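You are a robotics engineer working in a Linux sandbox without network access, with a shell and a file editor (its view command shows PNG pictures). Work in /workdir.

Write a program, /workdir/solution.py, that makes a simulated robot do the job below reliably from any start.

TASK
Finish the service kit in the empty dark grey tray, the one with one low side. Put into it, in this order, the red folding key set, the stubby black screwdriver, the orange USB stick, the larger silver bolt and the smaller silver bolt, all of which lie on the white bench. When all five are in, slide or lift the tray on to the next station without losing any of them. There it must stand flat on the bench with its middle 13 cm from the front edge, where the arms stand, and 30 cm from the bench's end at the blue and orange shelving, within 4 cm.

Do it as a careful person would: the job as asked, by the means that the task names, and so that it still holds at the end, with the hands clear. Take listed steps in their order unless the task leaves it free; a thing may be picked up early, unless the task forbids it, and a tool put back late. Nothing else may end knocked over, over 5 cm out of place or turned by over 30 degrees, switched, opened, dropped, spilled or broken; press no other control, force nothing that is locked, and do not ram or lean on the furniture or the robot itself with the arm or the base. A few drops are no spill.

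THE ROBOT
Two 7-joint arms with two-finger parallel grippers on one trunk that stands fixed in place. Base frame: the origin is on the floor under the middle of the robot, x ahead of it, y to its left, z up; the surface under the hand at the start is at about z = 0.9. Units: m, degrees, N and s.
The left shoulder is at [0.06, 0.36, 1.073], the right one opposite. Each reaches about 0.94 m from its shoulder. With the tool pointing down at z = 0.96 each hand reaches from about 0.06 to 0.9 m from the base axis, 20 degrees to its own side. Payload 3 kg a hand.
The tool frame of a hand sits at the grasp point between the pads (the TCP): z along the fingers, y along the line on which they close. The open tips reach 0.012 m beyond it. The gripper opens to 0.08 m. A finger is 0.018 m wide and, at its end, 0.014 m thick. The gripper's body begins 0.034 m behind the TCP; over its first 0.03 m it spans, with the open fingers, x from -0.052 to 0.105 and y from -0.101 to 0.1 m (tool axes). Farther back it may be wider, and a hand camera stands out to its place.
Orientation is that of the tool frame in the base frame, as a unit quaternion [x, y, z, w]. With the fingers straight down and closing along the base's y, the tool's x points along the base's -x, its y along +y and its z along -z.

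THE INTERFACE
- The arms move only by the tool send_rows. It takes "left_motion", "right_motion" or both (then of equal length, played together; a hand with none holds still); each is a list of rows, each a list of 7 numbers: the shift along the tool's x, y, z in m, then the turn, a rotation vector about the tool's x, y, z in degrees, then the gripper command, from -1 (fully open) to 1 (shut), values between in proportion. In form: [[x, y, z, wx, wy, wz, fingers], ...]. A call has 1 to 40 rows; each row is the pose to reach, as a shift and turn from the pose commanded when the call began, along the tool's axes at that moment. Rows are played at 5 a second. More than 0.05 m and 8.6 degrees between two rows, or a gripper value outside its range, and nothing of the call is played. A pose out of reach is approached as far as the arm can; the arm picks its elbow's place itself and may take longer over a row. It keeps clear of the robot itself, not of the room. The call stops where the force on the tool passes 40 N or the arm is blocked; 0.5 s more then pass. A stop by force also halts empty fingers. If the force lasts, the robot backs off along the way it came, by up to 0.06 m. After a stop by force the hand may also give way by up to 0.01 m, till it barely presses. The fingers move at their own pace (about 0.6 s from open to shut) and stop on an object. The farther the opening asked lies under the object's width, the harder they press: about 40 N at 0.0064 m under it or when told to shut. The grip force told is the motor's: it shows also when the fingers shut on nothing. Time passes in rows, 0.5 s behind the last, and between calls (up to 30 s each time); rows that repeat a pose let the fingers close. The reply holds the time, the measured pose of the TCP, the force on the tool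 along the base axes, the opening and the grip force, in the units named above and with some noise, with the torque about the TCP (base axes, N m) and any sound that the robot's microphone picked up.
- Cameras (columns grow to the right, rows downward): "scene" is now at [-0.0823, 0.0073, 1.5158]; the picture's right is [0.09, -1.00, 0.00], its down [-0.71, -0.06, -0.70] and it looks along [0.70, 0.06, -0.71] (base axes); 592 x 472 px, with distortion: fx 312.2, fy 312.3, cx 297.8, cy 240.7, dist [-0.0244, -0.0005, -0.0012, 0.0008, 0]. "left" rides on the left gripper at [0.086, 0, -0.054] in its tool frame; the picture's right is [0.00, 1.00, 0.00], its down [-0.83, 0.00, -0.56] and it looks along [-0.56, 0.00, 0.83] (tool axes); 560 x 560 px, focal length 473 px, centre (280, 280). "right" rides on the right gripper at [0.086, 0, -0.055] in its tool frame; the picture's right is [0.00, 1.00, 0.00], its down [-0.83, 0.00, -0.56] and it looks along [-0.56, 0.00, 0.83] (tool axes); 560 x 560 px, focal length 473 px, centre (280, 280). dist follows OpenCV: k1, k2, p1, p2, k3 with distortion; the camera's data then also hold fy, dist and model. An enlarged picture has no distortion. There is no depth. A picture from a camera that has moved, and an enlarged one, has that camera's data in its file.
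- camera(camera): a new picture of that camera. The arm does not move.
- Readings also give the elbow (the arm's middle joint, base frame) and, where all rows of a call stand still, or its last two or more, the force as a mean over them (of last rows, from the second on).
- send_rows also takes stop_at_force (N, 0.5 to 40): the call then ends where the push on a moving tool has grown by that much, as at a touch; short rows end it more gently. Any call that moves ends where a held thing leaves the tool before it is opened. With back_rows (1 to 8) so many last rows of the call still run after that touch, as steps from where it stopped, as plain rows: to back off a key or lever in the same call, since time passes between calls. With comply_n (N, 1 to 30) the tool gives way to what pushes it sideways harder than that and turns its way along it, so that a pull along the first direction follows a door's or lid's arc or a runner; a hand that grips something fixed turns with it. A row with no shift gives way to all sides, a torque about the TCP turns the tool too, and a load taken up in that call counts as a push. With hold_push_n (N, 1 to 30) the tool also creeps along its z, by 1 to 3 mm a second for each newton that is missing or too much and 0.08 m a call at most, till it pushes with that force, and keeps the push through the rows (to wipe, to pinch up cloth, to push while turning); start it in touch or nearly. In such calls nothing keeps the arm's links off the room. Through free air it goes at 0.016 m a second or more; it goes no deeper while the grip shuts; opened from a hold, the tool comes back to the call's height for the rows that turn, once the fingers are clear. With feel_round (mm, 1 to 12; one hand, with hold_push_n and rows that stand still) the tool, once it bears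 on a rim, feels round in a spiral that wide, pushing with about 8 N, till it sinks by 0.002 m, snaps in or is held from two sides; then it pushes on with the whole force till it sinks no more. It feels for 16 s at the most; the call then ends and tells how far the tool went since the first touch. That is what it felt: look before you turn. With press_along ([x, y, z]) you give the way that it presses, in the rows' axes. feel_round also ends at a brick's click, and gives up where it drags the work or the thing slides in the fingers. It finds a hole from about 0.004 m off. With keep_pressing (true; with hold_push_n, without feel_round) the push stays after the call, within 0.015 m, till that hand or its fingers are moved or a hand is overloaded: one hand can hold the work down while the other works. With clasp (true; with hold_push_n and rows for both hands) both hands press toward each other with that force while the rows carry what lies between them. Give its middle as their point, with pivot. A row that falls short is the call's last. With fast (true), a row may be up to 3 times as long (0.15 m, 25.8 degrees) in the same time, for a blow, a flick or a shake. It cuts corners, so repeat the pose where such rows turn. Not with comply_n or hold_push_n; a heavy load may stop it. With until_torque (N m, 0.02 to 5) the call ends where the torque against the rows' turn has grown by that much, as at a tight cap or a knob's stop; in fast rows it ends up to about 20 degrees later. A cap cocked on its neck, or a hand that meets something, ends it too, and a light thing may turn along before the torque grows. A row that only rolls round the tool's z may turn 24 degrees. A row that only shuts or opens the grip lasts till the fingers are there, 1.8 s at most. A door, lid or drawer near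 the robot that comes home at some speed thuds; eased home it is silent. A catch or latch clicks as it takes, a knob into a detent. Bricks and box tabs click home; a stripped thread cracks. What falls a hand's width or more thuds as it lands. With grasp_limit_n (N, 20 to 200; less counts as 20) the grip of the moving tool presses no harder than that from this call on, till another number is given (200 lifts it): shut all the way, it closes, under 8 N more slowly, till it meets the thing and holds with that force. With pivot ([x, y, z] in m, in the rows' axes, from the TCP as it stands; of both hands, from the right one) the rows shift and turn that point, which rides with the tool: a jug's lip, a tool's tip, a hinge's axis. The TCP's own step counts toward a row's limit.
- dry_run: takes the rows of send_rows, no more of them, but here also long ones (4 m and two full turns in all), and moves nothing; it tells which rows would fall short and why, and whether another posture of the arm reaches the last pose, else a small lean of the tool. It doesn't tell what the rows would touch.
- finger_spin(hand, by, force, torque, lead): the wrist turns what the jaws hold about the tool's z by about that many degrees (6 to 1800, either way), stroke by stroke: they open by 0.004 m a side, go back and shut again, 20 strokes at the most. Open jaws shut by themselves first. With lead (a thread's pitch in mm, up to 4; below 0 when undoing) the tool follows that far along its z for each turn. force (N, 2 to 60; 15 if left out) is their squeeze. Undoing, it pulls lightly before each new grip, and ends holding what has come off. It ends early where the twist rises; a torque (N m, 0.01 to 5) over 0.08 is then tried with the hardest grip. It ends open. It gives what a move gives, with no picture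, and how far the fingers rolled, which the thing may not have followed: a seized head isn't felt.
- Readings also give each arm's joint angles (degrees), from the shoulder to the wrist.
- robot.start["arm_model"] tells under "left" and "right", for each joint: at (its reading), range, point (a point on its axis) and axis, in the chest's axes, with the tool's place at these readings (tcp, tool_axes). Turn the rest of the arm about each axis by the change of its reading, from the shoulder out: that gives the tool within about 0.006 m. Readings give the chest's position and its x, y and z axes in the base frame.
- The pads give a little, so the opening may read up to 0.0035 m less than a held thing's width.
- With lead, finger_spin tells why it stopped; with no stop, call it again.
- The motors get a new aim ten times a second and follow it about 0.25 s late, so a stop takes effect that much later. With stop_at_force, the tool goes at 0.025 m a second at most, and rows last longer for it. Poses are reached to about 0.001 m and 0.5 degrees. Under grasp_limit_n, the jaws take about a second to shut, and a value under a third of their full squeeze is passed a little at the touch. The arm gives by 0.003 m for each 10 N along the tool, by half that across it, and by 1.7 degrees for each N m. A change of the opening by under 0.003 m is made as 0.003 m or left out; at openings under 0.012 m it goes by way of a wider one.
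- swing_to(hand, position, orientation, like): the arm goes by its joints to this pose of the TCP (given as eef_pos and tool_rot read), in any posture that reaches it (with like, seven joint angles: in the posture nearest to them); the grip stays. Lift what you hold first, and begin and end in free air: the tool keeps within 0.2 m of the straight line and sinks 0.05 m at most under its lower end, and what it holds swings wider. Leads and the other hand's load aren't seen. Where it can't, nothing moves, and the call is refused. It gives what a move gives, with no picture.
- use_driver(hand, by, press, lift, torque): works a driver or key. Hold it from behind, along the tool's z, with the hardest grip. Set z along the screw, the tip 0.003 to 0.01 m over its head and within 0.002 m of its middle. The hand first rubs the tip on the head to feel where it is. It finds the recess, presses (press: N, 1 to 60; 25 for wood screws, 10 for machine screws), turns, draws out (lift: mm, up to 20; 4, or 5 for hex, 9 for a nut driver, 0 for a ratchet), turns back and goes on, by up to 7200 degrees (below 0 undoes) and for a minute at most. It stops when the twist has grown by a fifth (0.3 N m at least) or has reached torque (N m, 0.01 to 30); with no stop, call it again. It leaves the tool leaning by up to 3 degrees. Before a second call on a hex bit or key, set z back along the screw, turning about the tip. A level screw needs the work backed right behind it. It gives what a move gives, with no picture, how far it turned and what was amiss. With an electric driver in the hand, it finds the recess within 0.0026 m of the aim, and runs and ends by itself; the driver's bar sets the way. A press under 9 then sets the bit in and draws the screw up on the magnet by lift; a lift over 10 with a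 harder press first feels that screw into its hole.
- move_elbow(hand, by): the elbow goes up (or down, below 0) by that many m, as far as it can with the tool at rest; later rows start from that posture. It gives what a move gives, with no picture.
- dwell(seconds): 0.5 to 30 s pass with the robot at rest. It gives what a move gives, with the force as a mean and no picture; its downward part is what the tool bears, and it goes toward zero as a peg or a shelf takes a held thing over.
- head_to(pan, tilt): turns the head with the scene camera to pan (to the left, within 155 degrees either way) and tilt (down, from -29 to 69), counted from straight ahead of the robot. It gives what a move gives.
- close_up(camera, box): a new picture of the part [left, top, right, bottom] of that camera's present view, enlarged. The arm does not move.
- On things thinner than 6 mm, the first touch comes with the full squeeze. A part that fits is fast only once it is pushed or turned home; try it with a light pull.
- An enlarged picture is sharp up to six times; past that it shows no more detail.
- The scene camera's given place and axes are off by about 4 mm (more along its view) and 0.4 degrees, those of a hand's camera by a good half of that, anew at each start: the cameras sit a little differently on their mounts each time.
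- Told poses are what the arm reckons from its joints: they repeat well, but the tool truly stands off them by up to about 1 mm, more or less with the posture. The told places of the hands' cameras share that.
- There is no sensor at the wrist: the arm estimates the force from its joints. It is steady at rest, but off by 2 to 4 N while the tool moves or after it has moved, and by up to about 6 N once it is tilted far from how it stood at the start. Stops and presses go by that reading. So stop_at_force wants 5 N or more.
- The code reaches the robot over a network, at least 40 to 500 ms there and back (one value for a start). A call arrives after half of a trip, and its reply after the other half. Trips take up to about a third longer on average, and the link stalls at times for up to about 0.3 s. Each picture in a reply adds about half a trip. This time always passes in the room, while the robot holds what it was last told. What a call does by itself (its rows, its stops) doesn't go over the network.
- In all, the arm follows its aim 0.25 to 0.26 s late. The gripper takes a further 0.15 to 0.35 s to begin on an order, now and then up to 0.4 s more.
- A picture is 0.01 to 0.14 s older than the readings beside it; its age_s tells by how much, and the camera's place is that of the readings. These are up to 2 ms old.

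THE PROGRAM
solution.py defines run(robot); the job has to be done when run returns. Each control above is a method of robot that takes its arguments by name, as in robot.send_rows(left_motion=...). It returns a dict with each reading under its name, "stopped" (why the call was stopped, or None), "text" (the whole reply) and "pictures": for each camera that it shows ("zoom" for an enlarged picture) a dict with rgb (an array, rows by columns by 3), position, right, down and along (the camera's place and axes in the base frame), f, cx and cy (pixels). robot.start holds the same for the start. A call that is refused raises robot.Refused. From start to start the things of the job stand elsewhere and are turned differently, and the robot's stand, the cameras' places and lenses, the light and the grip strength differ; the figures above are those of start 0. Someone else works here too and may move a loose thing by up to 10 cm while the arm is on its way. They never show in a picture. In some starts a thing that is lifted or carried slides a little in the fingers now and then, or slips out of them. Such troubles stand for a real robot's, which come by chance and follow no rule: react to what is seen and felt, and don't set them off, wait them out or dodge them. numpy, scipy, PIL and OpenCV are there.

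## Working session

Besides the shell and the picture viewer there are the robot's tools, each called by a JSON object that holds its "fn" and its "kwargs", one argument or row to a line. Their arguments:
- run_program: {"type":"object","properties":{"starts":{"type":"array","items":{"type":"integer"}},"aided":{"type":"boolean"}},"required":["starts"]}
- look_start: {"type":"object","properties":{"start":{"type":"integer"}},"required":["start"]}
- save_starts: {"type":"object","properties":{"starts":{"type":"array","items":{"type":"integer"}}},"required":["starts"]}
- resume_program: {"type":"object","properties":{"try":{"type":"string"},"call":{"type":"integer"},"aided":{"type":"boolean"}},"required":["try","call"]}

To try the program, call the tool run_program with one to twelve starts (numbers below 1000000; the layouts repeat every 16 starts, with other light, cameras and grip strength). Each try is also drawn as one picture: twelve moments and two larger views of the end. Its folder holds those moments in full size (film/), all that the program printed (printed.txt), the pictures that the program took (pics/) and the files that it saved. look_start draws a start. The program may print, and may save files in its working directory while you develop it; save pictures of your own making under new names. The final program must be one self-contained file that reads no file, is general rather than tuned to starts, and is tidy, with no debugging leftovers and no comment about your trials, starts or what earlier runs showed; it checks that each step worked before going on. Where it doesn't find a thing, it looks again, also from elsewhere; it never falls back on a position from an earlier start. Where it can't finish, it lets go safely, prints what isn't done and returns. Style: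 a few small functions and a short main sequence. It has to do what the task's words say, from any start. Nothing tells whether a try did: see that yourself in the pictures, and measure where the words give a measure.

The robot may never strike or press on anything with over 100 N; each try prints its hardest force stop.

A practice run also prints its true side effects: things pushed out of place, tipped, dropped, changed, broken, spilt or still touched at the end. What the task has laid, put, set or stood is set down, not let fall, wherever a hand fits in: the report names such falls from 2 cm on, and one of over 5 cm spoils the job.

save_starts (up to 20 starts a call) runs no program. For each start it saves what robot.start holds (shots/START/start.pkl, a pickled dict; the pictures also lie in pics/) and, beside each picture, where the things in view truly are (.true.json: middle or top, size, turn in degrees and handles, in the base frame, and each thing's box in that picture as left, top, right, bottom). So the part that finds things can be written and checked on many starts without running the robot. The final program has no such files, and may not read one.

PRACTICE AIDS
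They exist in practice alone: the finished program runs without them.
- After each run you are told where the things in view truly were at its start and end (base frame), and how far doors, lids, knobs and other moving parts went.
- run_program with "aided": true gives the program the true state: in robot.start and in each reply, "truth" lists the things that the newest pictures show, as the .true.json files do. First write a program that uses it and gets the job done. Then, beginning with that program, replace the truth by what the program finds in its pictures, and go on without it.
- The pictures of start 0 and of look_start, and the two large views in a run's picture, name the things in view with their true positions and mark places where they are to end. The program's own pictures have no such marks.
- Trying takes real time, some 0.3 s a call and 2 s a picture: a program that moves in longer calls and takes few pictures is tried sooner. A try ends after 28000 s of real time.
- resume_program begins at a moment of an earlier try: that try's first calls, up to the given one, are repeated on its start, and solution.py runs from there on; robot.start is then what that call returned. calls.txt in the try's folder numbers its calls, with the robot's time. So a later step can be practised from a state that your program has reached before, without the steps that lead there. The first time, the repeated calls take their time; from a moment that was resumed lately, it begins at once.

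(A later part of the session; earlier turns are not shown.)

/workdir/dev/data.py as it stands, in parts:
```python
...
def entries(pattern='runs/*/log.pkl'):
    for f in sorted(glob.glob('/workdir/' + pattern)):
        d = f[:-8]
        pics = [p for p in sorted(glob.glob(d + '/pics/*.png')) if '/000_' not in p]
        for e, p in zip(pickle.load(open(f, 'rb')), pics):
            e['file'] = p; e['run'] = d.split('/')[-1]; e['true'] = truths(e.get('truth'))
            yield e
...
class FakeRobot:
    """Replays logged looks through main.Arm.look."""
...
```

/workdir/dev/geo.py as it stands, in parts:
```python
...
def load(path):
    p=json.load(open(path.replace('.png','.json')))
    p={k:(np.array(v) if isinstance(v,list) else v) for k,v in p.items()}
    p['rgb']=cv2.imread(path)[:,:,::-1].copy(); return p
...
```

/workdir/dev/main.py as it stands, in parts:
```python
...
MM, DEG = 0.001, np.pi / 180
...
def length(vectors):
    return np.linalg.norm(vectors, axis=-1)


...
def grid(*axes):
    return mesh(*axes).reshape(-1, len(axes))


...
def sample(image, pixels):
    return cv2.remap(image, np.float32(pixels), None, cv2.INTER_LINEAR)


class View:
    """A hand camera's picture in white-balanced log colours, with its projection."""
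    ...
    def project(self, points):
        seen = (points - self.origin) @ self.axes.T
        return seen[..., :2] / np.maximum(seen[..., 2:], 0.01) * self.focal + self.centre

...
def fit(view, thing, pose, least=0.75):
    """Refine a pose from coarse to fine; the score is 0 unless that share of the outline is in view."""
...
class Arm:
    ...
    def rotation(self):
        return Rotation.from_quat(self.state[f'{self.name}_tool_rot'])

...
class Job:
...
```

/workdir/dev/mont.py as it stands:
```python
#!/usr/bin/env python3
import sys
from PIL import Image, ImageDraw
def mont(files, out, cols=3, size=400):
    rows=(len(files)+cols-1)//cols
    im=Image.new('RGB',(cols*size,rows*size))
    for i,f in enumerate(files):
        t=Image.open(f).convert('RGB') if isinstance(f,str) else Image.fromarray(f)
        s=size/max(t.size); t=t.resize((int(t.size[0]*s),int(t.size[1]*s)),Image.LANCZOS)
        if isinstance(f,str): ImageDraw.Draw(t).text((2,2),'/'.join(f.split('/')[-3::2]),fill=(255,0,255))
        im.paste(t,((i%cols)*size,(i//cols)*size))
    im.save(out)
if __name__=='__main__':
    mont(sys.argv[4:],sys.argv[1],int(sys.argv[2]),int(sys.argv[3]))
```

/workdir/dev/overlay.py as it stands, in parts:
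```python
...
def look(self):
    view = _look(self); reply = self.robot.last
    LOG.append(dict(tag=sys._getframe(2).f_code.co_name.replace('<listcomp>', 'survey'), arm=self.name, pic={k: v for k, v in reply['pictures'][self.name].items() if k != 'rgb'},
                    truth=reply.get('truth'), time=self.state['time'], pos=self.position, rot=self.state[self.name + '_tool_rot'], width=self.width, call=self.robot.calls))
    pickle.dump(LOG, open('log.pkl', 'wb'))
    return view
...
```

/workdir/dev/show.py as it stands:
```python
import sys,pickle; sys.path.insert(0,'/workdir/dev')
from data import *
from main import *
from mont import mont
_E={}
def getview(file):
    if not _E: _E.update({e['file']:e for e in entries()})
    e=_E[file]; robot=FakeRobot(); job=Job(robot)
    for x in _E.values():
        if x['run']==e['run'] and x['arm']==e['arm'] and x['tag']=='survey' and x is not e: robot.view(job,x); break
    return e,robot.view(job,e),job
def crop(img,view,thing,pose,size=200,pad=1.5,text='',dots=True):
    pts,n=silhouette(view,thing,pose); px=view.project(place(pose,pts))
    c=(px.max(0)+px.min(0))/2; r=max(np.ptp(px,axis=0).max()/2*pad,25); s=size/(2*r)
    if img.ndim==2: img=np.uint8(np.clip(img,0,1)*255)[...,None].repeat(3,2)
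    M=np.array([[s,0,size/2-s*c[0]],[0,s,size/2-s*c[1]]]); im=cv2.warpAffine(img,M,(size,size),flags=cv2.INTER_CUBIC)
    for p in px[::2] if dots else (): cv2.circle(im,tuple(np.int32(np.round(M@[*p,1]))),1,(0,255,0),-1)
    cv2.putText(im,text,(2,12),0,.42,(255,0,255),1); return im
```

{"fn": "run_program", "kwargs": {
  "starts": [201,202],
  "aided": true
}}

```text
start 201: the program ran to its end; ended at 255 s after 109 calls; force stops 0; side effects: none; picture: runs/008_start201/film.png
truly, at the start (base frame, m): folding key set middle [0.547, -0.016, 0.908], turned 66.0 degrees; catch tray middle [0.54, 0.205, 0.916], turned -43.0 degrees; stubby screwdriver middle [0.515, -0.377, 0.916], turned 105.0 degrees; usb stick middle [0.776, 0.115, 0.904], turned -70.0 degrees; large bolt middle [0.647, -0.076, 0.907], turned -144.0 degrees; small bolt middle [0.658, 0.225, 0.905], turned -68.0 degrees; bench front strip top [0.555, -0.22, 0.9], turned -90.0 degrees; thin folding key middle [0.557, -0.011, 0.912], turned to -0.0 degrees (shut 0.0, open 180.0); middle folding key middle [0.552, -0.008, 0.912], turned to -0.0 degrees (shut 0.0, open 180.0); thick folding key middle [0.545, -0.005, 0.912], turned to -0.0 degrees (shut 0.0, open 180.0); fibreboard offcut middle [0.753, 0.213, 0.903], turned -125.0 degrees; green cube middle [0.8, -0.072, 0.915], turned -100.0 degrees; hex key middle [0.82, 0.38, 0.902], turned -110.0 degrees; marker pen middle [0.75, 0.49, 0.909], turned -78.0 degrees; red cube middle [0.8, -0.025, 0.915], turned -89.0 degrees; yellow cube middle [0.8, 0.022, 0.915], turned -102.0 degrees
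truly, at the end (base frame, m): folding key set middle [0.519, 0.36, 0.91], turned 48.0 degrees; catch tray middle [0.555, 0.327, 0.916], turned -43.0 degrees; stubby screwdriver middle [0.583, 0.298, 0.919], turned -133.0 degrees; usb stick middle [0.538, 0.315, 0.907], turned -133.0 degrees; large bolt middle [0.531, 0.3, 0.914], turned -133.0 degrees; small bolt middle [0.569, 0.352, 0.907], turned 48.0 degrees; bench front strip top [0.555, -0.22, 0.9], turned -90.0 degrees; thin folding key middle [0.53, 0.361, 0.915], turned to -0.0 degrees (shut 0.0, open 180.0); middle folding key middle [0.526, 0.365, 0.915], turned to -0.0 degrees (shut 0.0, open 180.0); thick folding key middle [0.52, 0.37, 0.915], turned to -0.0 degrees (shut 0.0, open 180.0); marker pen middle [0.75, 0.49, 0.909], turned -78.0 degrees; hex key middle [0.82, 0.38, 0.902], turned -110.0 degrees; fibreboard offcut middle [0.753, 0.213, 0.903], turned -125.0 degrees; fibreboard offcut middle [0.873, 0.161, 0.903], turned -70.0 degrees; yellow cube middle [0.8, 0.022, 0.915], turned -102.0 degrees
truly, parts that move: thin folding key turns from 0 (shut) to 180 (open) degrees: -0 at the start, -0 to -0 on the way, -0 at the end; middle folding key turns from 0 (shut) to 180 (open) degrees: -0 at the start, -0 to -0 on the way, -0 at the end; thick folding key turns from 0 (shut) to 180 (open) degrees: -0 at the start, -0 to -0 on the way, -0 at the end

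start 202: the program ran to its end; ended at 427 s after 201 calls; force stops 0; side effects: none; picture: runs/008_start202/film.png
truly, at the start (base frame, m): folding key set middle [0.536, -0.198, 0.908], turned -60.0 degrees; catch tray middle [0.452, 0.081, 0.916], turned 4.0 degrees; stubby screwdriver middle [0.539, -0.448, 0.916], turned 118.0 degrees; usb stick middle [0.726, 0.115, 0.904], turned -70.0 degrees; large bolt middle [0.602, -0.274, 0.907], turned 129.0 degrees; bench front strip top [0.505, -0.22, 0.9], turned -90.0 degrees; thin folding key middle [0.533, -0.209, 0.912], turned to -0.0 degrees (shut 0.0, open 180.0); middle folding key middle [0.539, -0.206, 0.912], turned to -0.0 degrees (shut 0.0, open 180.0); thick folding key middle [0.545, -0.203, 0.912], turned to -0.0 degrees (shut 0.0, open 180.0); fibreboard offcut middle [0.703, 0.214, 0.903], turned -125.0 degrees; motor plug middle [0.863, -0.352, 0.96], turned -92.0 degrees; hex key middle [0.77, 0.38, 0.902], turned -110.0 degrees; fibreboard offcut middle [0.823, 0.162, 0.903], turned -70.0 degrees; yellow cube middle [0.75, 0.022, 0.915], turned -102.0 degrees; marker pen middle [0.7, 0.49, 0.909], turned -78.0 degrees; green cube middle [0.75, -0.072, 0.915], turned -100.0 degrees
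truly, at the end (base frame, m): folding key set middle [0.45, 0.265, 0.91], turned -89.0 degrees; catch tray middle [0.497, 0.262, 0.916], turned 2.0 degrees; stubby screwdriver middle [0.535, 0.263, 0.917], turned 101.0 degrees; usb stick middle [0.503, 0.279, 0.907], turned -85.0 degrees; large bolt middle [0.494, 0.295, 0.914], turned -79.0 degrees; small bolt middle [0.491, 0.228, 0.907], turned 95.0 degrees; bench front strip top [0.505, -0.22, 0.9], turned -90.0 degrees; thick folding key middle [0.456, 0.257, 0.915], turned to -0.0 degrees (shut 0.0, open 180.0); middle folding key middle [0.449, 0.257, 0.915], turned to -0.0 degrees (shut 0.0, open 180.0); thin folding key middle [0.443, 0.257, 0.915], turned to -0.0 degrees (shut 0.0, open 180.0); fibreboard offcut middle [0.703, 0.214, 0.903], turned -125.0 degrees; hex key middle [0.77, 0.38, 0.902], turned -110.0 degrees; yellow cube middle [0.75, 0.022, 0.915], turned -102.0 degrees; fibreboard offcut middle [0.823, 0.162, 0.903], turned -70.0 degrees; red cube middle [0.75, -0.025, 0.915], turned -89.0 degrees; marker pen middle [0.7, 0.49, 0.909], turned -78.0 degrees
truly, parts that move: thin folding key turns from 0 (shut) to 180 (open) degrees: -0 at the start, -0 to -0 on the way, -0 at the end; middle folding key turns from 0 (shut) to 180 (open) degrees: -0 at the start, -0 to -0 on the way, -0 at the end; thick folding key turns from 0 (shut) to 180 (open) degrees: -0 at the start, -0 to -0 on the way, -0 at the end
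```

```bash
cd /workdir; cat > dev/pr.sh <<'EOF'
#!/bin/bash
for d in "$@"; do echo "=== $d"; grep -v '^ *$' /workdir/runs/$d/printed.txt | cut -c1-330; done
EOF
chmod +x dev/pr.sh; dev/pr.sh 008_start201 008_start202
```

```text
=== 008_start201
   24 look 14 15.9s tray (544 206 -43) e4/0; key set (548 -17 66) e1/0; screwdriver (521 -396 106) e1/1; USB stick (772 115 19) e3/-1 z0 tilt90; larger bolt (647 -77 -144) e1/0; smaller bolt (661 228 -68) e4/0
   24 bench (424 631 0) (420 630 0)
   45 look 16 0.7s tray (543 207 -43) e3/0
   53 look 19 0.4s key set (547 -14 67) e2/1
   53   grasp key set right (0, 0, 0, 0, 0) cost 0.8 depth 15.0 yaw 67 0.1s
   62   width 27.4 z 15.5 slot (-19 -3 90) 0.3s
   71   release 26 z 18.8 width 27.3
   77 look 31 1.2s tray (539 204 -43) e2/0; key set (526 218 47) e1/0 IN
   91 look 38 1.3s tray (538 204 -43) e2/0; MOVED key set (505 238 47) e2/0 IN
   98 look 40 0.3s screwdriver (520 -396 105) e0/-0
   98   grasp screwdriver right (0, 180, 0, 0, 0) cost 1.8 depth 22.0 yaw -75 0.1s
  107   width 34.7 z 21.7 slot (40 20 -90) 0.3s
  115   OFF 46 set_down [ 3. -0. -3.] [-0. -0.  0.]
  119   release 47 z 25.1 width 34.7
  125 look 52 1.3s tray (538 204 -43) e2/0; screwdriver (582 191 -136) e1/-3 IN
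  136 look 55 0.3s USB stick (774 115 20) e5/0 z0 tilt90
  136   grasp USB stick left (0, 0, 0, 0, 0) cost 1.0 depth 13.5 yaw 20 0.1s
  144   width 16.9 z 13.6 slot (-6 -18 0) 0.6s
  154   release 62 z 17.2 width 16.9
  160 look 67 1.2s tray (543 204 -43) e3/0; USB stick (522 196 -43) e4/0 z2 tilt90 IN
  169 look 70 0.4s larger bolt (647 -76 -147) e0/-3
  169   grasp larger bolt right (0, 180, 0, 0, 0) cost 0.2 depth 13.5 yaw 33 0.1s
  179   width 13.6 z 13.6 slot (-2 -32 -90) 0.8s
  189   STOP 77 move lower stopped in row 15 (right hand): the force on the tool changed by as mu [526. 187.  24.] [-0.7, 1.2, 2.5] 0.0136
  189   release 77 z 24.2 width 13.6
  195 look 82 1.5s tray (538 204 -43) e2/0; larger bolt (520 180 -135) e4/-2 z2 tilt19 IN
  195   grasp smaller bolt left (0, 0, 0, 0, 0) cost 2.2 depth 13.5 yaw -68 0.1s
  201   OFF 83 travel [ 2. -0.  2.] [ 0. -0. -0.]
  205 look 85 0.5s smaller bolt (659 224 -67) e2/1
  205   grasp smaller bolt left (0, 0, 0, 0, 0) cost 1.3 depth 13.5 yaw -67 0.1s
  215   width 9.2 z 13.5 slot (-6 34 90) 0.9s
  226   release 92 z 16.6 width 9.4
  232 look 97 1.3s tray (541 208 -43) e3/0; smaller bolt (556 232 48) e4/1 IN
  232   grasp tray left (0, 0, 0, 0, 0) cost 1.4 depth 33.0 yaw 47 0.1s
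  235 look 99 1.0s tray (542 208 -43) e3/0; larger bolt (518 184 -133) e7/0 WRONG true (517 177 -133) z2 tilt19 IN
  235   grasp tray left (0, 0, 0, 0, 0) cost 1.4 depth 33.0 yaw 47 0.0s
  248   release 104 z 33.0 width 1.8
  254 look 109 2.3s tray (556 331 -43) e4/0; key set (521 363 48) e3/0 IN; screwdriver (597 317 -136) e5/-3 IN; USB stick (535 323 -43) e4/-0 z2 tilt90 IN; larger bolt (534 305 -134) e6/-1 z2 tilt19 IN; smaller bolt (571 356 49) e4/1 IN
Done: the five things are in the tray, and the tray is at the station.
tray off [ 5. -3.] [('key set', '(-49 -0 91)', 2, 0), ('screwdriver', '(40 17 -90)', 2, 0), ('USB stick', '(-11 -20 0)', 2, 90), ('larger bolt', '(1 -36 -90)', 2, 19), ('smaller bolt', '(-7 28 91)', 2, 0)]
=== 008_start202
   24 look 14 15.8s tray (449 84 4) e5/-0; key set (537 -197 -60) e2/-0; screwdriver (550 -465 117) e1/-1; USB stick (719 115 19) e3/-1 z0 tilt90; larger bolt (603 -272 129) e2/0; smaller bolt (466 198 177) e6/-2
   24 bench (368 632 -0) (370 630 0)
   44 look 16 0.7s tray (447 86 3) e7/-1 WRONG true (452 81 4)
   49 look 18 0.3s UNSEEN tray (447 86 3) e7/-1 WRONG true (452 81 4); key set (537 -194 -60) e4/-0; larger bolt (601 -267 128) e7/-1 WRONG true (602 -274 129)
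   49   grasp key set left (0, 0, 0, 0, 0) cost 0.2 depth 15.0 yaw -60 0.1s
   59   width 27.6 z 15.0 slot (-20 3 -90) 0.3s
   68   release 25 z 18.6 width 27.6
   75 look 30 1.1s MOVED tray (456 82 3) e4/-1; key set (429 89 -87) e5/0 IN; UNSEEN larger bolt (601 -267 128) e7/-1 WRONG true (602 -274 129); smaller bolt (472 199 -179) e6/2 WRONG true (469 193 179)
   89 look 37 1.1s tray (454 85 3) e5/-1; MOVED key set (406 87 -86) e4/-0 IN; UNSEEN larger bolt (601 -267 128) e7/-1 WRONG true (602 -274 129)
   95   OFF 38 travel [3. 1. 1.] [-0.  0.  0.]
   98 look 40 0.3s screwdriver (549 -465 117) e1/-1; UNSEEN larger bolt (601 -267 128) e7/-1 WRONG true (602 -274 129)
   98   grasp screwdriver right (0, 180, 0, 0, 0) cost 1.4 depth 22.0 yaw -63 0.1s
  111   grasp screwdriver right (1, 180, 0, 0, 0) cost 2.4 depth 22.0 yaw -63 0.1s
  113 look 48 0.3s MOVED screwdriver (461 -498 69) e4/-9 z-12 tilt78; UNSEEN larger bolt (601 -267 128) e7/-1 WRONG true (602 -274 129)
  113   grasp screwdriver right (0, 0, 0, 0, 0) cost 2.8 depth 22.0 yaw 69 0.1s
  126   width 31.5 z 21.7 slot (40 -20 90) 0.3s
  138   release 55 z 24.7 width 31.2
  144 look 60 1.2s tray (452 82 4) e1/-0; screwdriver (497 65 99) e2/-5 z-10 tilt78 IN; UNSEEN larger bolt (601 -267 128) e7/-1 WRONG true (602 -274 129)
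  154 look 63 0.3s USB stick (717 113 20) e3/-0 z0 tilt90; UNSEEN larger bolt (601 -267 128) e7/-1 WRONG true (602 -274 129)
  154   grasp USB stick left (0, 0, 0, 0, 0) cost 1.1 depth 13.5 yaw 20 0.1s
  164   width 17.1 z 14.0 slot (-4 18 0) 0.6s
  174   release 70 z 16.8 width 17.1
  180 look 75 1.2s tray (454 79 3) e3/-1; USB stick (445 101 3) e2/-1 z2 tilt90 IN; UNSEEN larger bolt (601 -267 128) e7/-1 WRONG true (602 -274 129)
  188 look 78 0.4s MOVED larger bolt (603 -273 130) e1/1
  188   grasp larger bolt right (0, 180, 0, 0, 0) cost 1.6 depth 13.5 yaw -50 0.1s
  198   width 13.8 z 13.4 slot (-4 29 -90) 0.8s
  210   STOP 85 move lower stopped in row 16 (right hand): the force on the tool changed by as mu [447. 116.  23.] [-0.2, -1.5, 0.8] 0.0138
  210   release 85 z 22.6 width 13.8
  217 look 90 1.3s tray (452 82 3) e1/-1; larger bolt (448 113 -82) e1/2 z2 tilt29 IN
  217   grasp smaller bolt left (0, 180, 0, 0, 0) cost 1.3 depth 13.5 yaw 0 0.1s
  227 look 93 0.6s smaller bolt (467 193 176) e2/-3
  227   grasp smaller bolt left (0, 180, 0, 0, 0) cost 0.8 depth 13.5 yaw -4 0.1s
  237   width 9.9 z 13.8 slot (-4 -32 90) 1.0s
  247   release 100 z 16.8 width 9.9
  253 look 105 1.4s MOVED tray (458 83 4) e6/-0 WRONG true (452 81 4); MOVED USB stick (450 104 3) e4/0 z2 tilt90 IN; MOVED larger bolt (451 117 -85) e5/-1 z2 tilt29 IN; smaller bolt (451 49 95) e3/1 IN
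  253   grasp tray left (0, 180, 0, 0, 0) cost 1.9 depth 33.0 yaw -86 0.0s
  256 look 107 0.9s tray (456 86 3) e6/-1 WRONG true (452 81 4)
  256   grasp tray left (0, 180, 0, 0, 0) cost 1.9 depth 33.0 yaw -87 0.0s
  269   release 112 z 32.8 width 1.8
  276 look 117 2.4s MOVED tray (482 208 3) e6/-0 WRONG true (477 204 3); MOVED key set (431 210 -87) e4/0 IN; MOVED screwdriver (522 190 98) e4/-5 z-10 tilt78 IN; MOVED USB stick (474 226 3) e4/-0 z2 tilt90 IN; MOVED larger bolt (474 240 -84) e4/-1 z2 tilt26 IN; MOVED smaller bolt (474 172 94) e3/0 IN
  276   grasp tray left (0, 180, 0, 0, 0) cost 1.9 depth 33.0 yaw -87 0.0s
  280 look 119 1.0s tray (476 208 3) e4/-0
  280   grasp tray left (0, 180, 0, 0, 0) cost 1.9 depth 33.0 yaw -87 0.1s
  291   release 124 z 33.2 width 1.8
  297 look 129 2.5s MOVED tray (483 209 3) e7/-0 WRONG true (478 203 3); key set (432 210 -87) e4/-0 IN; screwdriver (523 190 98) e4/-5 z-10 tilt78 IN; USB stick (474 226 2) e4/0 z2 tilt90 IN; larger bolt (475 241 -83) e6/1 z2 tilt26 IN; smaller bolt (474 171 96) e2/2 IN
  297   grasp tray left (0, 180, 0, 0, 0) cost 1.9 depth 33.0 yaw -87 0.1s
  301 look 131 1.2s MOVED tray (476 208 2) e5/-1
  301   grasp tray left (0, 180, 0, 0, 0) cost 1.9 depth 33.0 yaw -88 0.1s
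  312   release 136 z 33.4 width 1.8
  319 look 141 2.2s MOVED tray (485 214 2) e7/-1 WRONG true (480 209 3); key set (434 216 -88) e4/-1 IN; screwdriver (526 195 97) e5/-6 z-10 tilt78 IN; USB stick (477 231 3) e4/-0 z2 tilt90 IN; larger bolt (477 246 -81) e5/2 z2 tilt25 IN; smaller bolt (476 177 95) e2/2 IN
  319   grasp tray left (0, 180, 0, 0, 0) cost 1.9 depth 33.0 yaw -88 0.0s
  323 look 143 0.9s tray (480 214 2) e5/-1
  323   grasp tray left (0, 180, 0, 0, 0) cost 1.9 depth 33.0 yaw -88 0.0s
  334   release 148 z 33.3 width 1.8
  340 look 153 2.1s MOVED tray (486 216 1) e3/-1; key set (436 222 -87) e4/1 IN; screwdriver (529 201 97) e5/-5 z-10 tilt78 IN; USB stick (481 236 3) e4/0 z2 tilt90 IN; larger bolt (480 252 -79) e5/3 z2 tilt24 IN; smaller bolt (479 183 93) e2/0 IN
  340   grasp tray left (0, 180, 0, 0, 0) cost 1.9 depth 33.0 yaw -89 0.0s
  344 look 155 0.9s tray (483 220 2) e5/-0
  344   grasp tray left (0, 180, 0, 0, 0) cost 1.9 depth 33.0 yaw -88 0.1s
  355   release 160 z 32.9 width 1.8
  361 look 165 2.2s MOVED tray (489 227 1) e3/-1; key set (439 233 -88) e4/-0 IN; screwdriver (532 211 96) e4/-5 z-10 tilt78 IN; USB stick (485 247 3) e3/-0 z2 tilt90 IN; larger bolt (483 263 -78) e5/4 z2 tilt24 IN; smaller bolt (482 194 96) e2/3 IN
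  361   grasp tray left (0, 180, 0, 0, 0) cost 1.9 depth 33.0 yaw -89 0.1s
  365 look 167 1.0s tray (490 230 1) e6/-1
  365   grasp tray left (0, 180, 0, 0, 0) cost 1.9 depth 33.0 yaw -89 0.1s
  376   release 172 z 33.0 width 1.8
  383 look 177 2.5s MOVED tray (498 246 1) e5/-0; key set (447 252 -90) e3/0 IN; screwdriver (538 229 96) e3/-5 z-10 tilt78 IN; USB stick (493 265 2) e3/-0 z2 tilt90 IN; larger bolt (491 283 -79) e5/3 z2 tilt23 IN; smaller bolt (488 213 95) e2/2 IN
  383   grasp tray left (0, 180, 0, 0, 0) cost 1.9 depth 33.0 yaw -89 0.0s
  387 look 179 1.1s MOVED tray (492 249 1) e4/-0
  387   grasp tray left (0, 180, 0, 0, 0) cost 1.9 depth 33.0 yaw -89 0.0s
  398   release 184 z 32.7 width 1.8
  404 look 189 2.8s MOVED tray (501 258 0) e8/-1 WRONG true (495 253 1); key set (449 261 -90) e4/-0 IN; screwdriver (541 237 96) e5/-4 z-10 tilt78 IN; USB stick (497 273 3) e4/-1 z2 tilt90 IN; larger bolt (495 291 -77) e5/3 z2 tilt22 IN; smaller bolt (492 221 100) e3/6 IN
  404   grasp tray left (0, 180, 0, 0, 0) cost 1.9 depth 33.0 yaw -90 0.0s
  409 look 191 1.1s MOVED tray (495 254 2) e1/1
  409   grasp tray left (0, 180, 0, 0, 0) cost 1.9 depth 33.0 yaw -88 0.1s
  420   release 196 z 33.1 width 1.8
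  426 look 201 2.4s MOVED tray (501 267 1) e7/-1 WRONG true (497 262 2); key set (449 269 -89) e4/0 IN; screwdriver (542 248 96) e5/-5 z-10 tilt78 IN; USB stick (498 282 5) e4/-0 z2 tilt90 IN; larger bolt (495 300 -76) e5/3 z2 tilt22 IN; smaller bolt (492 231 98) e3/3 IN
Not done: the tray could not be moved to the station. Not in the tray: nothing. The tray may not be at the station.
tray off [ -3. -68.] [('key set', '(-47 5 -91)', 2, 0), ('screwdriver', '(41 -19 99)', -10, 78), ('USB stick', '(0 16 3)', 2, 90), ('larger bolt', '(-2 33 -81)', 2, 22), ('smaller bolt', '(-7 -34 93)', 2, 0)]
```

View /workdir/runs/008_start202/film.png

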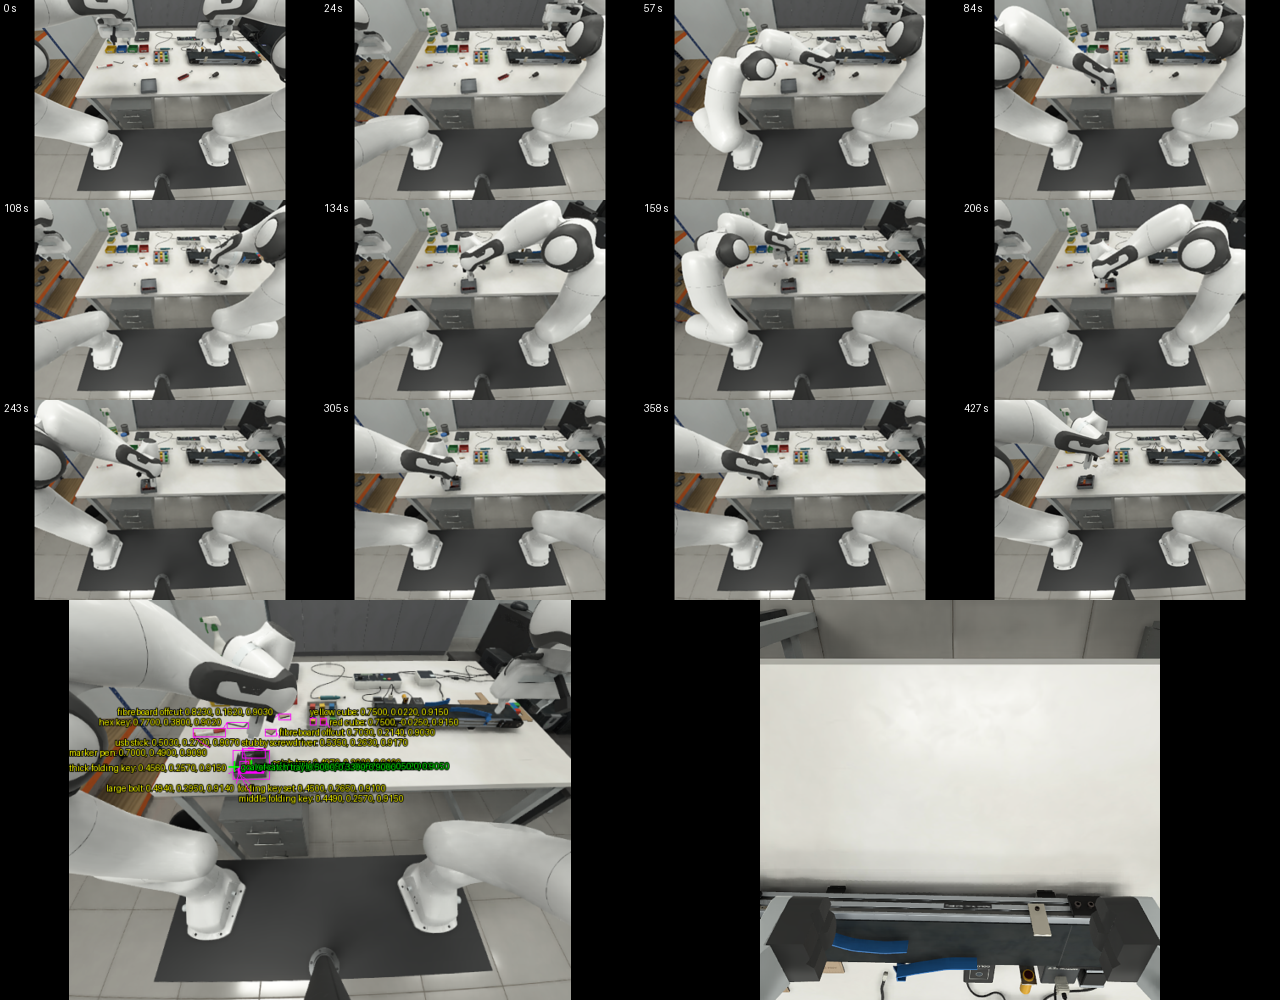

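```bash
cd /workdir; cat > /tmp/cal.py <<'EOF'
import sys,pickle,time; sys.path.insert(0,'/workdir/dev')
from show import *
from scipy.optimize import least_squares
np.set_printoptions(suppress=True,precision=1,linewidth=200)
by={}
for e in entries('runs/00[678]*/log.pkl'):
    if e['width']>0.079: by.setdefault((e['run'],e['arm']),[]).append(e)
out={}
for key,es in by.items():
    robot=FakeRobot(); job=Job(robot); obs=[]; edges=0
    for e in es[:14]:
        view=robot.view(job,e); raw=np.array(e['pic']['position'])-(0,0,.9); shift=view.axes@(view.origin-raw)
        for t in job.things:
            if t.name not in e['true']: continue
            tp=e['true'][t.name][0]; t.base=0
            if t is not job.tray and 'tray' in e['true'] and length(tp[:2]-e['true']['tray'][0][:2])<.07: continue
            s,p=fit(view,t,tp,least=.95)
            if s>1.1:
                z=t.parts[:,5].max()/2
                obs.append((view.project(np.array([*p[:2],z])),view.axes@(np.array([*tp[:2],z])-raw),t.name,length(p[:2]-tp[:2]),view.centre,view.focal))
    arm=getattr(job,key[1])
    def res(x):
        r=[]
        for px,pc,*_,c,f in obs:
            q=Rotation.from_rotvec(x[3:]*DEG).apply(pc-x[:3]*MM); r+=list((q[:2]/q[2]*f+c-px)*q[2]/f/MM)
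        return np.r_[r,x[:3]/6,x[3:]/0.5]
    x=least_squares(res,np.zeros(6)).x
    # scale search with the fingertips
    view.origin=raw
    fronts = grid([6.6], [-48, -46, -44, -42, 42, 44, 46, 48], [12]); pads = grid([-7, -6, -5, -4], [-39, 39], [12])
    points = arm.position + arm.rotation.apply(np.vstack([fronts, pads]) * MM)
    g=grid(*[np.arange(-32, 33) * 0.25 * MM] * 2,np.arange(-20,21)*.5*MM); sc=np.concatenate([sample(arm.finger_edges, view.project(points - (gg@view.axes)[:, None])) @ np.repeat([-1, 1], 8) for gg in np.array_split(g,10)])
    s3=g[sc>sc.max()-.05*abs(sc.max())]
    print(key,len(obs),'err',np.percentile([o[3] for o in obs],(50,90))/MM,'used',shift/MM,'3d',s3.mean(0)/MM,s3.std(0)[2].round(4)/MM,'fit',x[:3],x[3:].round(2).tolist(),'rms %.1f'%np.std(res(x)))
    out[key]=(obs,shift,s3.mean(0),arm.finger_edges,view.project(points))
pickle.dump(out,open('/tmp/cal.pkl','wb'))
EOF
time python3 /tmp/cal.py
```

```text
('006_start101', 'right') 9 err [1.5 2.1] used [ 0.7  3.1 -0. ] 3d [ 0.6  2.9 -0.5] 0.6 fit [ 1.5  2.6 -3.8] [-0.0, 0.07, -0.18] rms 0.4
('006_start101', 'left') 4 err [3.1 5.7] used [ 1.2 -1.8  0. ] 3d [1.2 0.1 6.4] 0.6 fit [ 1.6  5.5 -1.1] [-0.76, 0.13, -0.01] rms 0.9
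('006_start17', 'right') 8 err [2.2 3.5] used [-0.3  2.2  0. ] 3d [-0.5  2.7  2. ] 0.5 fit [-1.   1.4 -1.5] [0.04, -0.43, 0.0] rms 0.5
('006_start17', 'left') 6 err [2.3 3.5] used [-0.4 -1.5  0. ] 3d [-0.7 -2.1 -1.9] 0.8 fit [ 0.5 -2.  -5.3] [-0.05, 0.16, -0.11] rms 0.5
('006_start34', 'right') 10 err [1.6 2.3] used [-1.2  3.2 -0. ] 3d [-1.3  3.  -0.7] 0.6 fit [ 0.4  3.9 -4.6] [-0.12, 0.36, -0.08] rms 0.5
('006_start34', 'left') 4 err [2.1 2.1] used [1.5 1.4 0. ] 3d [1.3 2.3 3.3] 0.6 fit [1.3 2.6 1.6] [0.11, 0.01, -0.09] rms 0.2
('006_start52', 'right') 3 err [3.4 3.6] used [-0.2  1.7  0. ] 3d [-0.2  1.5 -0.5] 0.7 fit [ 1.7 -1.6 -6.3] [0.4, -0.1, -0.18] rms 0.7
('006_start52', 'left') 13 err [1.4 2.2] used [-2.7 -0.6 -0. ] 3d [-2.7 -0.5  0.4] 0.7 fit [-2.   2.1 -5.1] [-0.54, 0.33, 0.28] rms 0.6
('006_start73', 'right') 7 err [2.8 3.6] used [-0.3  1.2 -0. ] 3d [-0.3  1.1 -0.3] 0.6 fit [-0.4 -0.3 -7.6] [0.07, -0.17, 0.59] rms 0.6
('006_start73', 'left') 7 err [1.9 3.6] used [ 0.3 -0.2  0. ] 3d [0.3 0.  0.5] 0.7 fit [ 0.3  1.2 -4.6] [-0.03, -0.18, -0.24] rms 0.9
('006_start94', 'right') 5 err [1.5 2.1] used [-0.2  1.   0. ] 3d [-0.2  0.6 -1.2] 0.7 fit [ 0.1  0.9 -3.8] [-0.12, -0.07, 0.03] rms 0.3
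('006_start94', 'left') 9 err [0.8 1.1] used [ 1.8  0.1 -0. ] 3d [1.6 1.1 3.2] 0.7 fit [ 2.6 -0.1  1.1] [0.02, 0.07, -0.0] rms 0.4
('007_start52', 'right') 2 err [3.1 3.5] used [ 0.   1.4 -0. ] 3d [ 0.   1.4 -0.1] 0.7 fit [ 1.8 -0.  -2.7] [-0.01, -0.1, -0.01] rms 0.2
('007_start8', 'right') 2 err [2.9 3.3] used [ 0.2 -0.4  0. ] 3d [0.1 0.2 1.4] 0.5 fit [ 0.2  1.3 -2.6] [0.09, -0.03, -0.08] rms 0.2
('008_start201', 'left') 15 err [3.3 5.2] used [ 1.4 -0.2  0. ] 3d [ 1.  -1.1 -2.4] 0.7 fit [ 0.7 -0.6 -7.9] [-0.28, 0.16, -0.21] rms 0.7
('008_start201', 'right') 14 err [1.7 2.8] used [ 0.6 -0.1  0. ] 3d [0.8 0.6 2.6] 0.5 fit [ 0.5  2.5 -1.5] [-0.38, 0.01, 0.15] rms 0.8
('008_start202', 'left') 13 err [4.6 6.8] used [-0.6 -1.2  0. ] 3d [-0.5  0.8  7.2] 0.5 fit [-2.   1.8  4. ] [-0.07, -0.3, 0.09] rms 1.4
('008_start202', 'right') 13 err [1.1 3.6] used [-0.9 -1.5  0. ] 3d [-0.9 -1.   1.4] 0.5 fit [-0.3 -0.4 -1.7] [-0.17, 0.28, 0.07] rms 0.6
real	0m32.015s
user	0m29.820s
sys	0m2.140s
```

```bash
cd /workdir; cat > /tmp/cal2.py <<'EOF'
import sys,pickle,time; sys.path.insert(0,'/workdir/dev')
from main import *
from scipy.optimize import least_squares
np.set_printoptions(suppress=True,precision=2,linewidth=200)
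out=pickle.load(open('/tmp/cal.pkl','rb'))
def errs(f):
    E={}
    for key,(obs,shift,s3,_,_) in out.items():
        sh,rot=f(shift,s3); r=[]
        for px,pc,*_,c,fo in obs:
            q=Rotation.from_rotvec(rot*DEG).apply(pc-sh); r.append((q[:2]/q[2]*fo+c-px)*q[2]/fo/MM)
        E[key]=np.array(r)
    return E
def rep(name,f):
    E=errs(f); a=length(np.vstack(list(E.values()))); print(name,np.percentile(a,(50,90,100)),'per cam',np.array([length(e).mean() for e in E.values()]).round(1).tolist())
z=np.zeros(3)
rep('none',lambda s,s3:(z,z)); rep('now',lambda s,s3:(s,z)); rep('3d',lambda s,s3:(s3,z))
for nm,g,n in (('3d+z',lambda x:lambda s,s3:(s3+np.array([0,0,x[0]])*MM,z),1),('3d+xyz',lambda x:lambda s,s3:(s3+x*MM,z),3),('3d gain',lambda x:lambda s,s3:(s3*x[3:6]+x[:3]*MM,z),6),('3d+xyzr',lambda x:lambda s,s3:(s3+x[:3]*MM,x[3:]),6)):
    x=least_squares(lambda x:np.concatenate([(e/np.sqrt(len(e)+3)).ravel() for e in errs(g(x)).values()]),np.zeros(n)).x; print(x); rep(nm,g(x))
k=('008_start202','left'); e=out[k][3]; px=out[k][4]
im=np.uint8(np.clip(128+e*12,0,255))[...,None].repeat(3,2)[330:]; im=cv2.resize(im,None,fx=2.5,fy=2.5)
for p in px: cv2.circle(im,tuple(np.int32((p-(0,330)+.5)*2.5)),2,(0,0,255),-1)
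cv2.imwrite('/tmp/m.png',im)
EOF
python3 /tmp/cal2.py
```

```text
none [2.61 4.26 7.35] per cam [2.9, 2.4, 2.3, 3.0, 3.4, 3.5, 3.0, 4.0, 2.0, 2.4, 1.2, 2.4, 2.6, 2.3, 3.1, 1.5, 3.0, 2.8]
now [1.74 4.01 6.66] per cam [1.8, 3.2, 2.2, 2.1, 1.4, 1.9, 3.0, 1.5, 2.6, 2.3, 1.6, 0.8, 3.1, 2.7, 3.3, 1.5, 3.9, 1.6]
3d [1.54 3.4  5.37] per cam [1.6, 2.2, 2.8, 1.5, 1.2, 1.2, 3.0, 1.7, 2.5, 2.3, 1.2, 1.1, 3.1, 2.3, 2.4, 1.8, 1.8, 1.8]
[-4.11]
3d+z [1.46 2.86 4.95] per cam [0.8, 2.0, 2.4, 0.9, 1.0, 1.0, 2.9, 1.5, 1.9, 2.0, 0.9, 1.5, 2.8, 1.8, 2.0, 1.5, 2.0, 1.5]
[ 0.21 -0.2  -4.09]
3d+xyz [1.48 2.78 5.23] per cam [0.7, 2.2, 2.1, 0.9, 1.1, 1.2, 2.7, 1.6, 1.8, 2.0, 0.7, 1.3, 2.6, 2.0, 2.1, 1.5, 2.1, 1.6]
[ 0.21 -0.21 -4.37  1.14  1.01  1.17]
3d gain [1.48 2.8  5.11] per cam [0.7, 2.3, 2.2, 0.9, 1.1, 1.2, 2.8, 1.3, 1.8, 1.9, 0.8, 1.2, 2.5, 2.0, 2.1, 1.6, 1.9, 1.5]
[ 0.08  1.06 -4.7  -0.21 -0.02  0.01]
3d+xyzr [1.41 2.68 5.07] per cam [0.8, 2.0, 2.2, 0.9, 1.1, 1.3, 2.8, 1.5, 1.8, 1.9, 0.5, 1.3, 2.4, 2.1, 2.0, 1.4, 2.1, 1.6]
```

View /tmp/m.png

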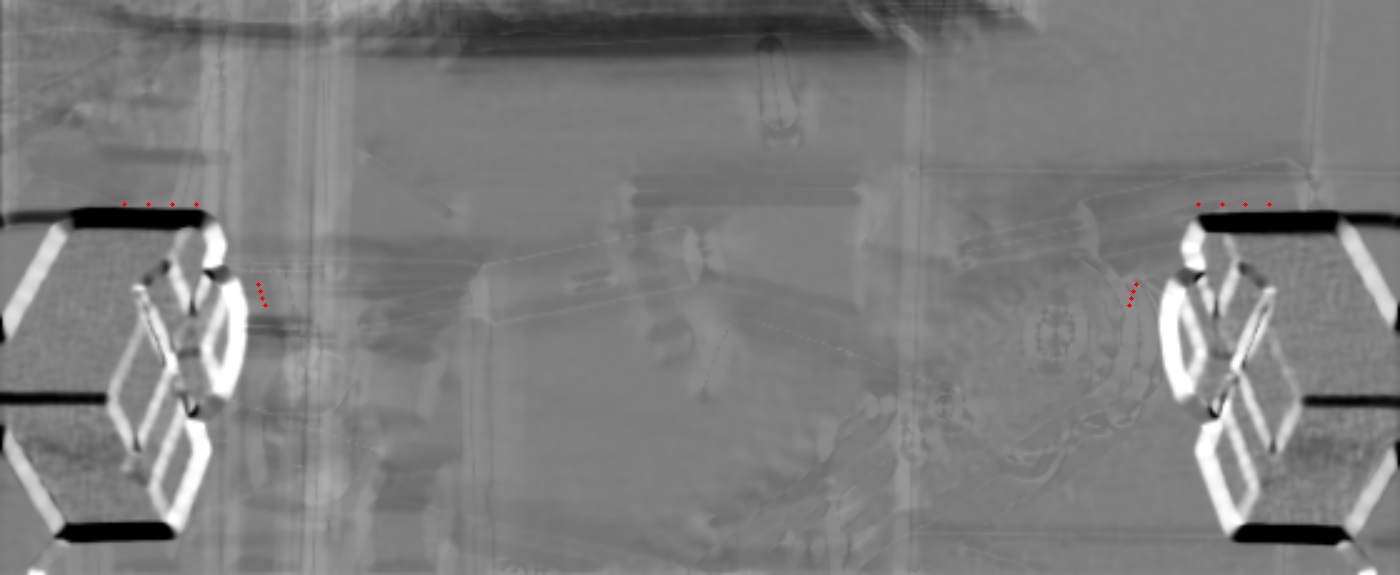

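```bash
cd /workdir; cat > /tmp/cal3.py <<'EOF'
import sys,pickle,time; sys.path.insert(0,'/workdir/dev')
from main import *
np.set_printoptions(suppress=True,precision=2,linewidth=200)
out=pickle.load(open('/tmp/cal.pkl','rb'))
from data import *
cam={}
for e in entries('runs/00[678]*/log.pkl'):
    if e['width']>.079: cam[(e['run'],e['arm'])]=e
for pad,fx in product((39,40,40.5,41),(6,6.6,7.5,8.5)):
    E=[]
    for key,(obs,shift,s3,edges,_) in out.items():
        e=cam[key]; v=View(dict(e['pic'],rgb=np.ones((8,8,3))),.08)
        fronts = grid([fx], [-50,-48, -46, -44, 44, 46, 48,50], [12]); pads = grid([-7, -6, -5, -4], [-pad, pad], [12])
        points = e['pos'] + Rotation.from_quat(e['rot']).apply(np.vstack([fronts, pads]) * MM)
        g=grid(*[np.arange(-18,19)]*2,np.arange(-30,31,3))*.4*MM
        sc=sample(edges, v.project(points - (g@v.axes)[:, None])) @ np.repeat([-1, 1], 8)
        sh=g[sc>.92*sc.max()].mean(0); r=[]
        for px,pc,*_,c,fo in obs:
            q=pc-sh; r.append((q[:2]/q[2]*fo+c-px)*q[2]/fo/MM)
        E.append(np.array(r))
    a=np.vstack(E); print(pad,fx,np.percentile(length(a),(50,90,100)),a.mean(0),max(length(e).mean() for e in E).round(1))
EOF
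python3 /tmp/cal3.py
```

```text
39 6 [1.93 3.77 5.37] [-0.12 -1.  ] 3.5
39 6.6 [1.66 3.53 5.38] [-0.12 -0.57] 3.3
39 7.5 [1.54 3.36 5.76] [-0.1   0.07] 3.0
39 8.5 [1.8  3.68 6.37] [-0.1   0.75] 3.3
40 6 [1.49 3.03 5.89] [-0.09  0.07] 3.0
40 6.6 [1.54 3.03 6.13] [-0.09  0.51] 3.0
40 7.5 [1.68 3.32 6.53] [-0.08  1.11] 3.5
40 8.5 [2.07 3.92 6.96] [-0.07  1.72] 4.0
40.5 6 [1.47 3.12 6.12] [-0.07  0.45] 3.0
40.5 6.6 [1.52 3.24 6.46] [-0.08  0.89] 3.3
40.5 7.5 [1.93 3.79 6.79] [-0.04  1.55] 3.9
40.5 8.5 [2.53 4.36 7.33] [-0.04  2.22] 4.5
41 6 [1.58 3.45 6.38] [-0.05  0.86] 3.4
41 6.6 [1.83 3.6  6.75] [-0.06  1.27] 3.8
41 7.5 [2.31 4.   7.2 ] [-0.04  1.92] 4.4
41 8.5 [2.84 4.61 7.75] [-0.03  2.62] 5.0
```

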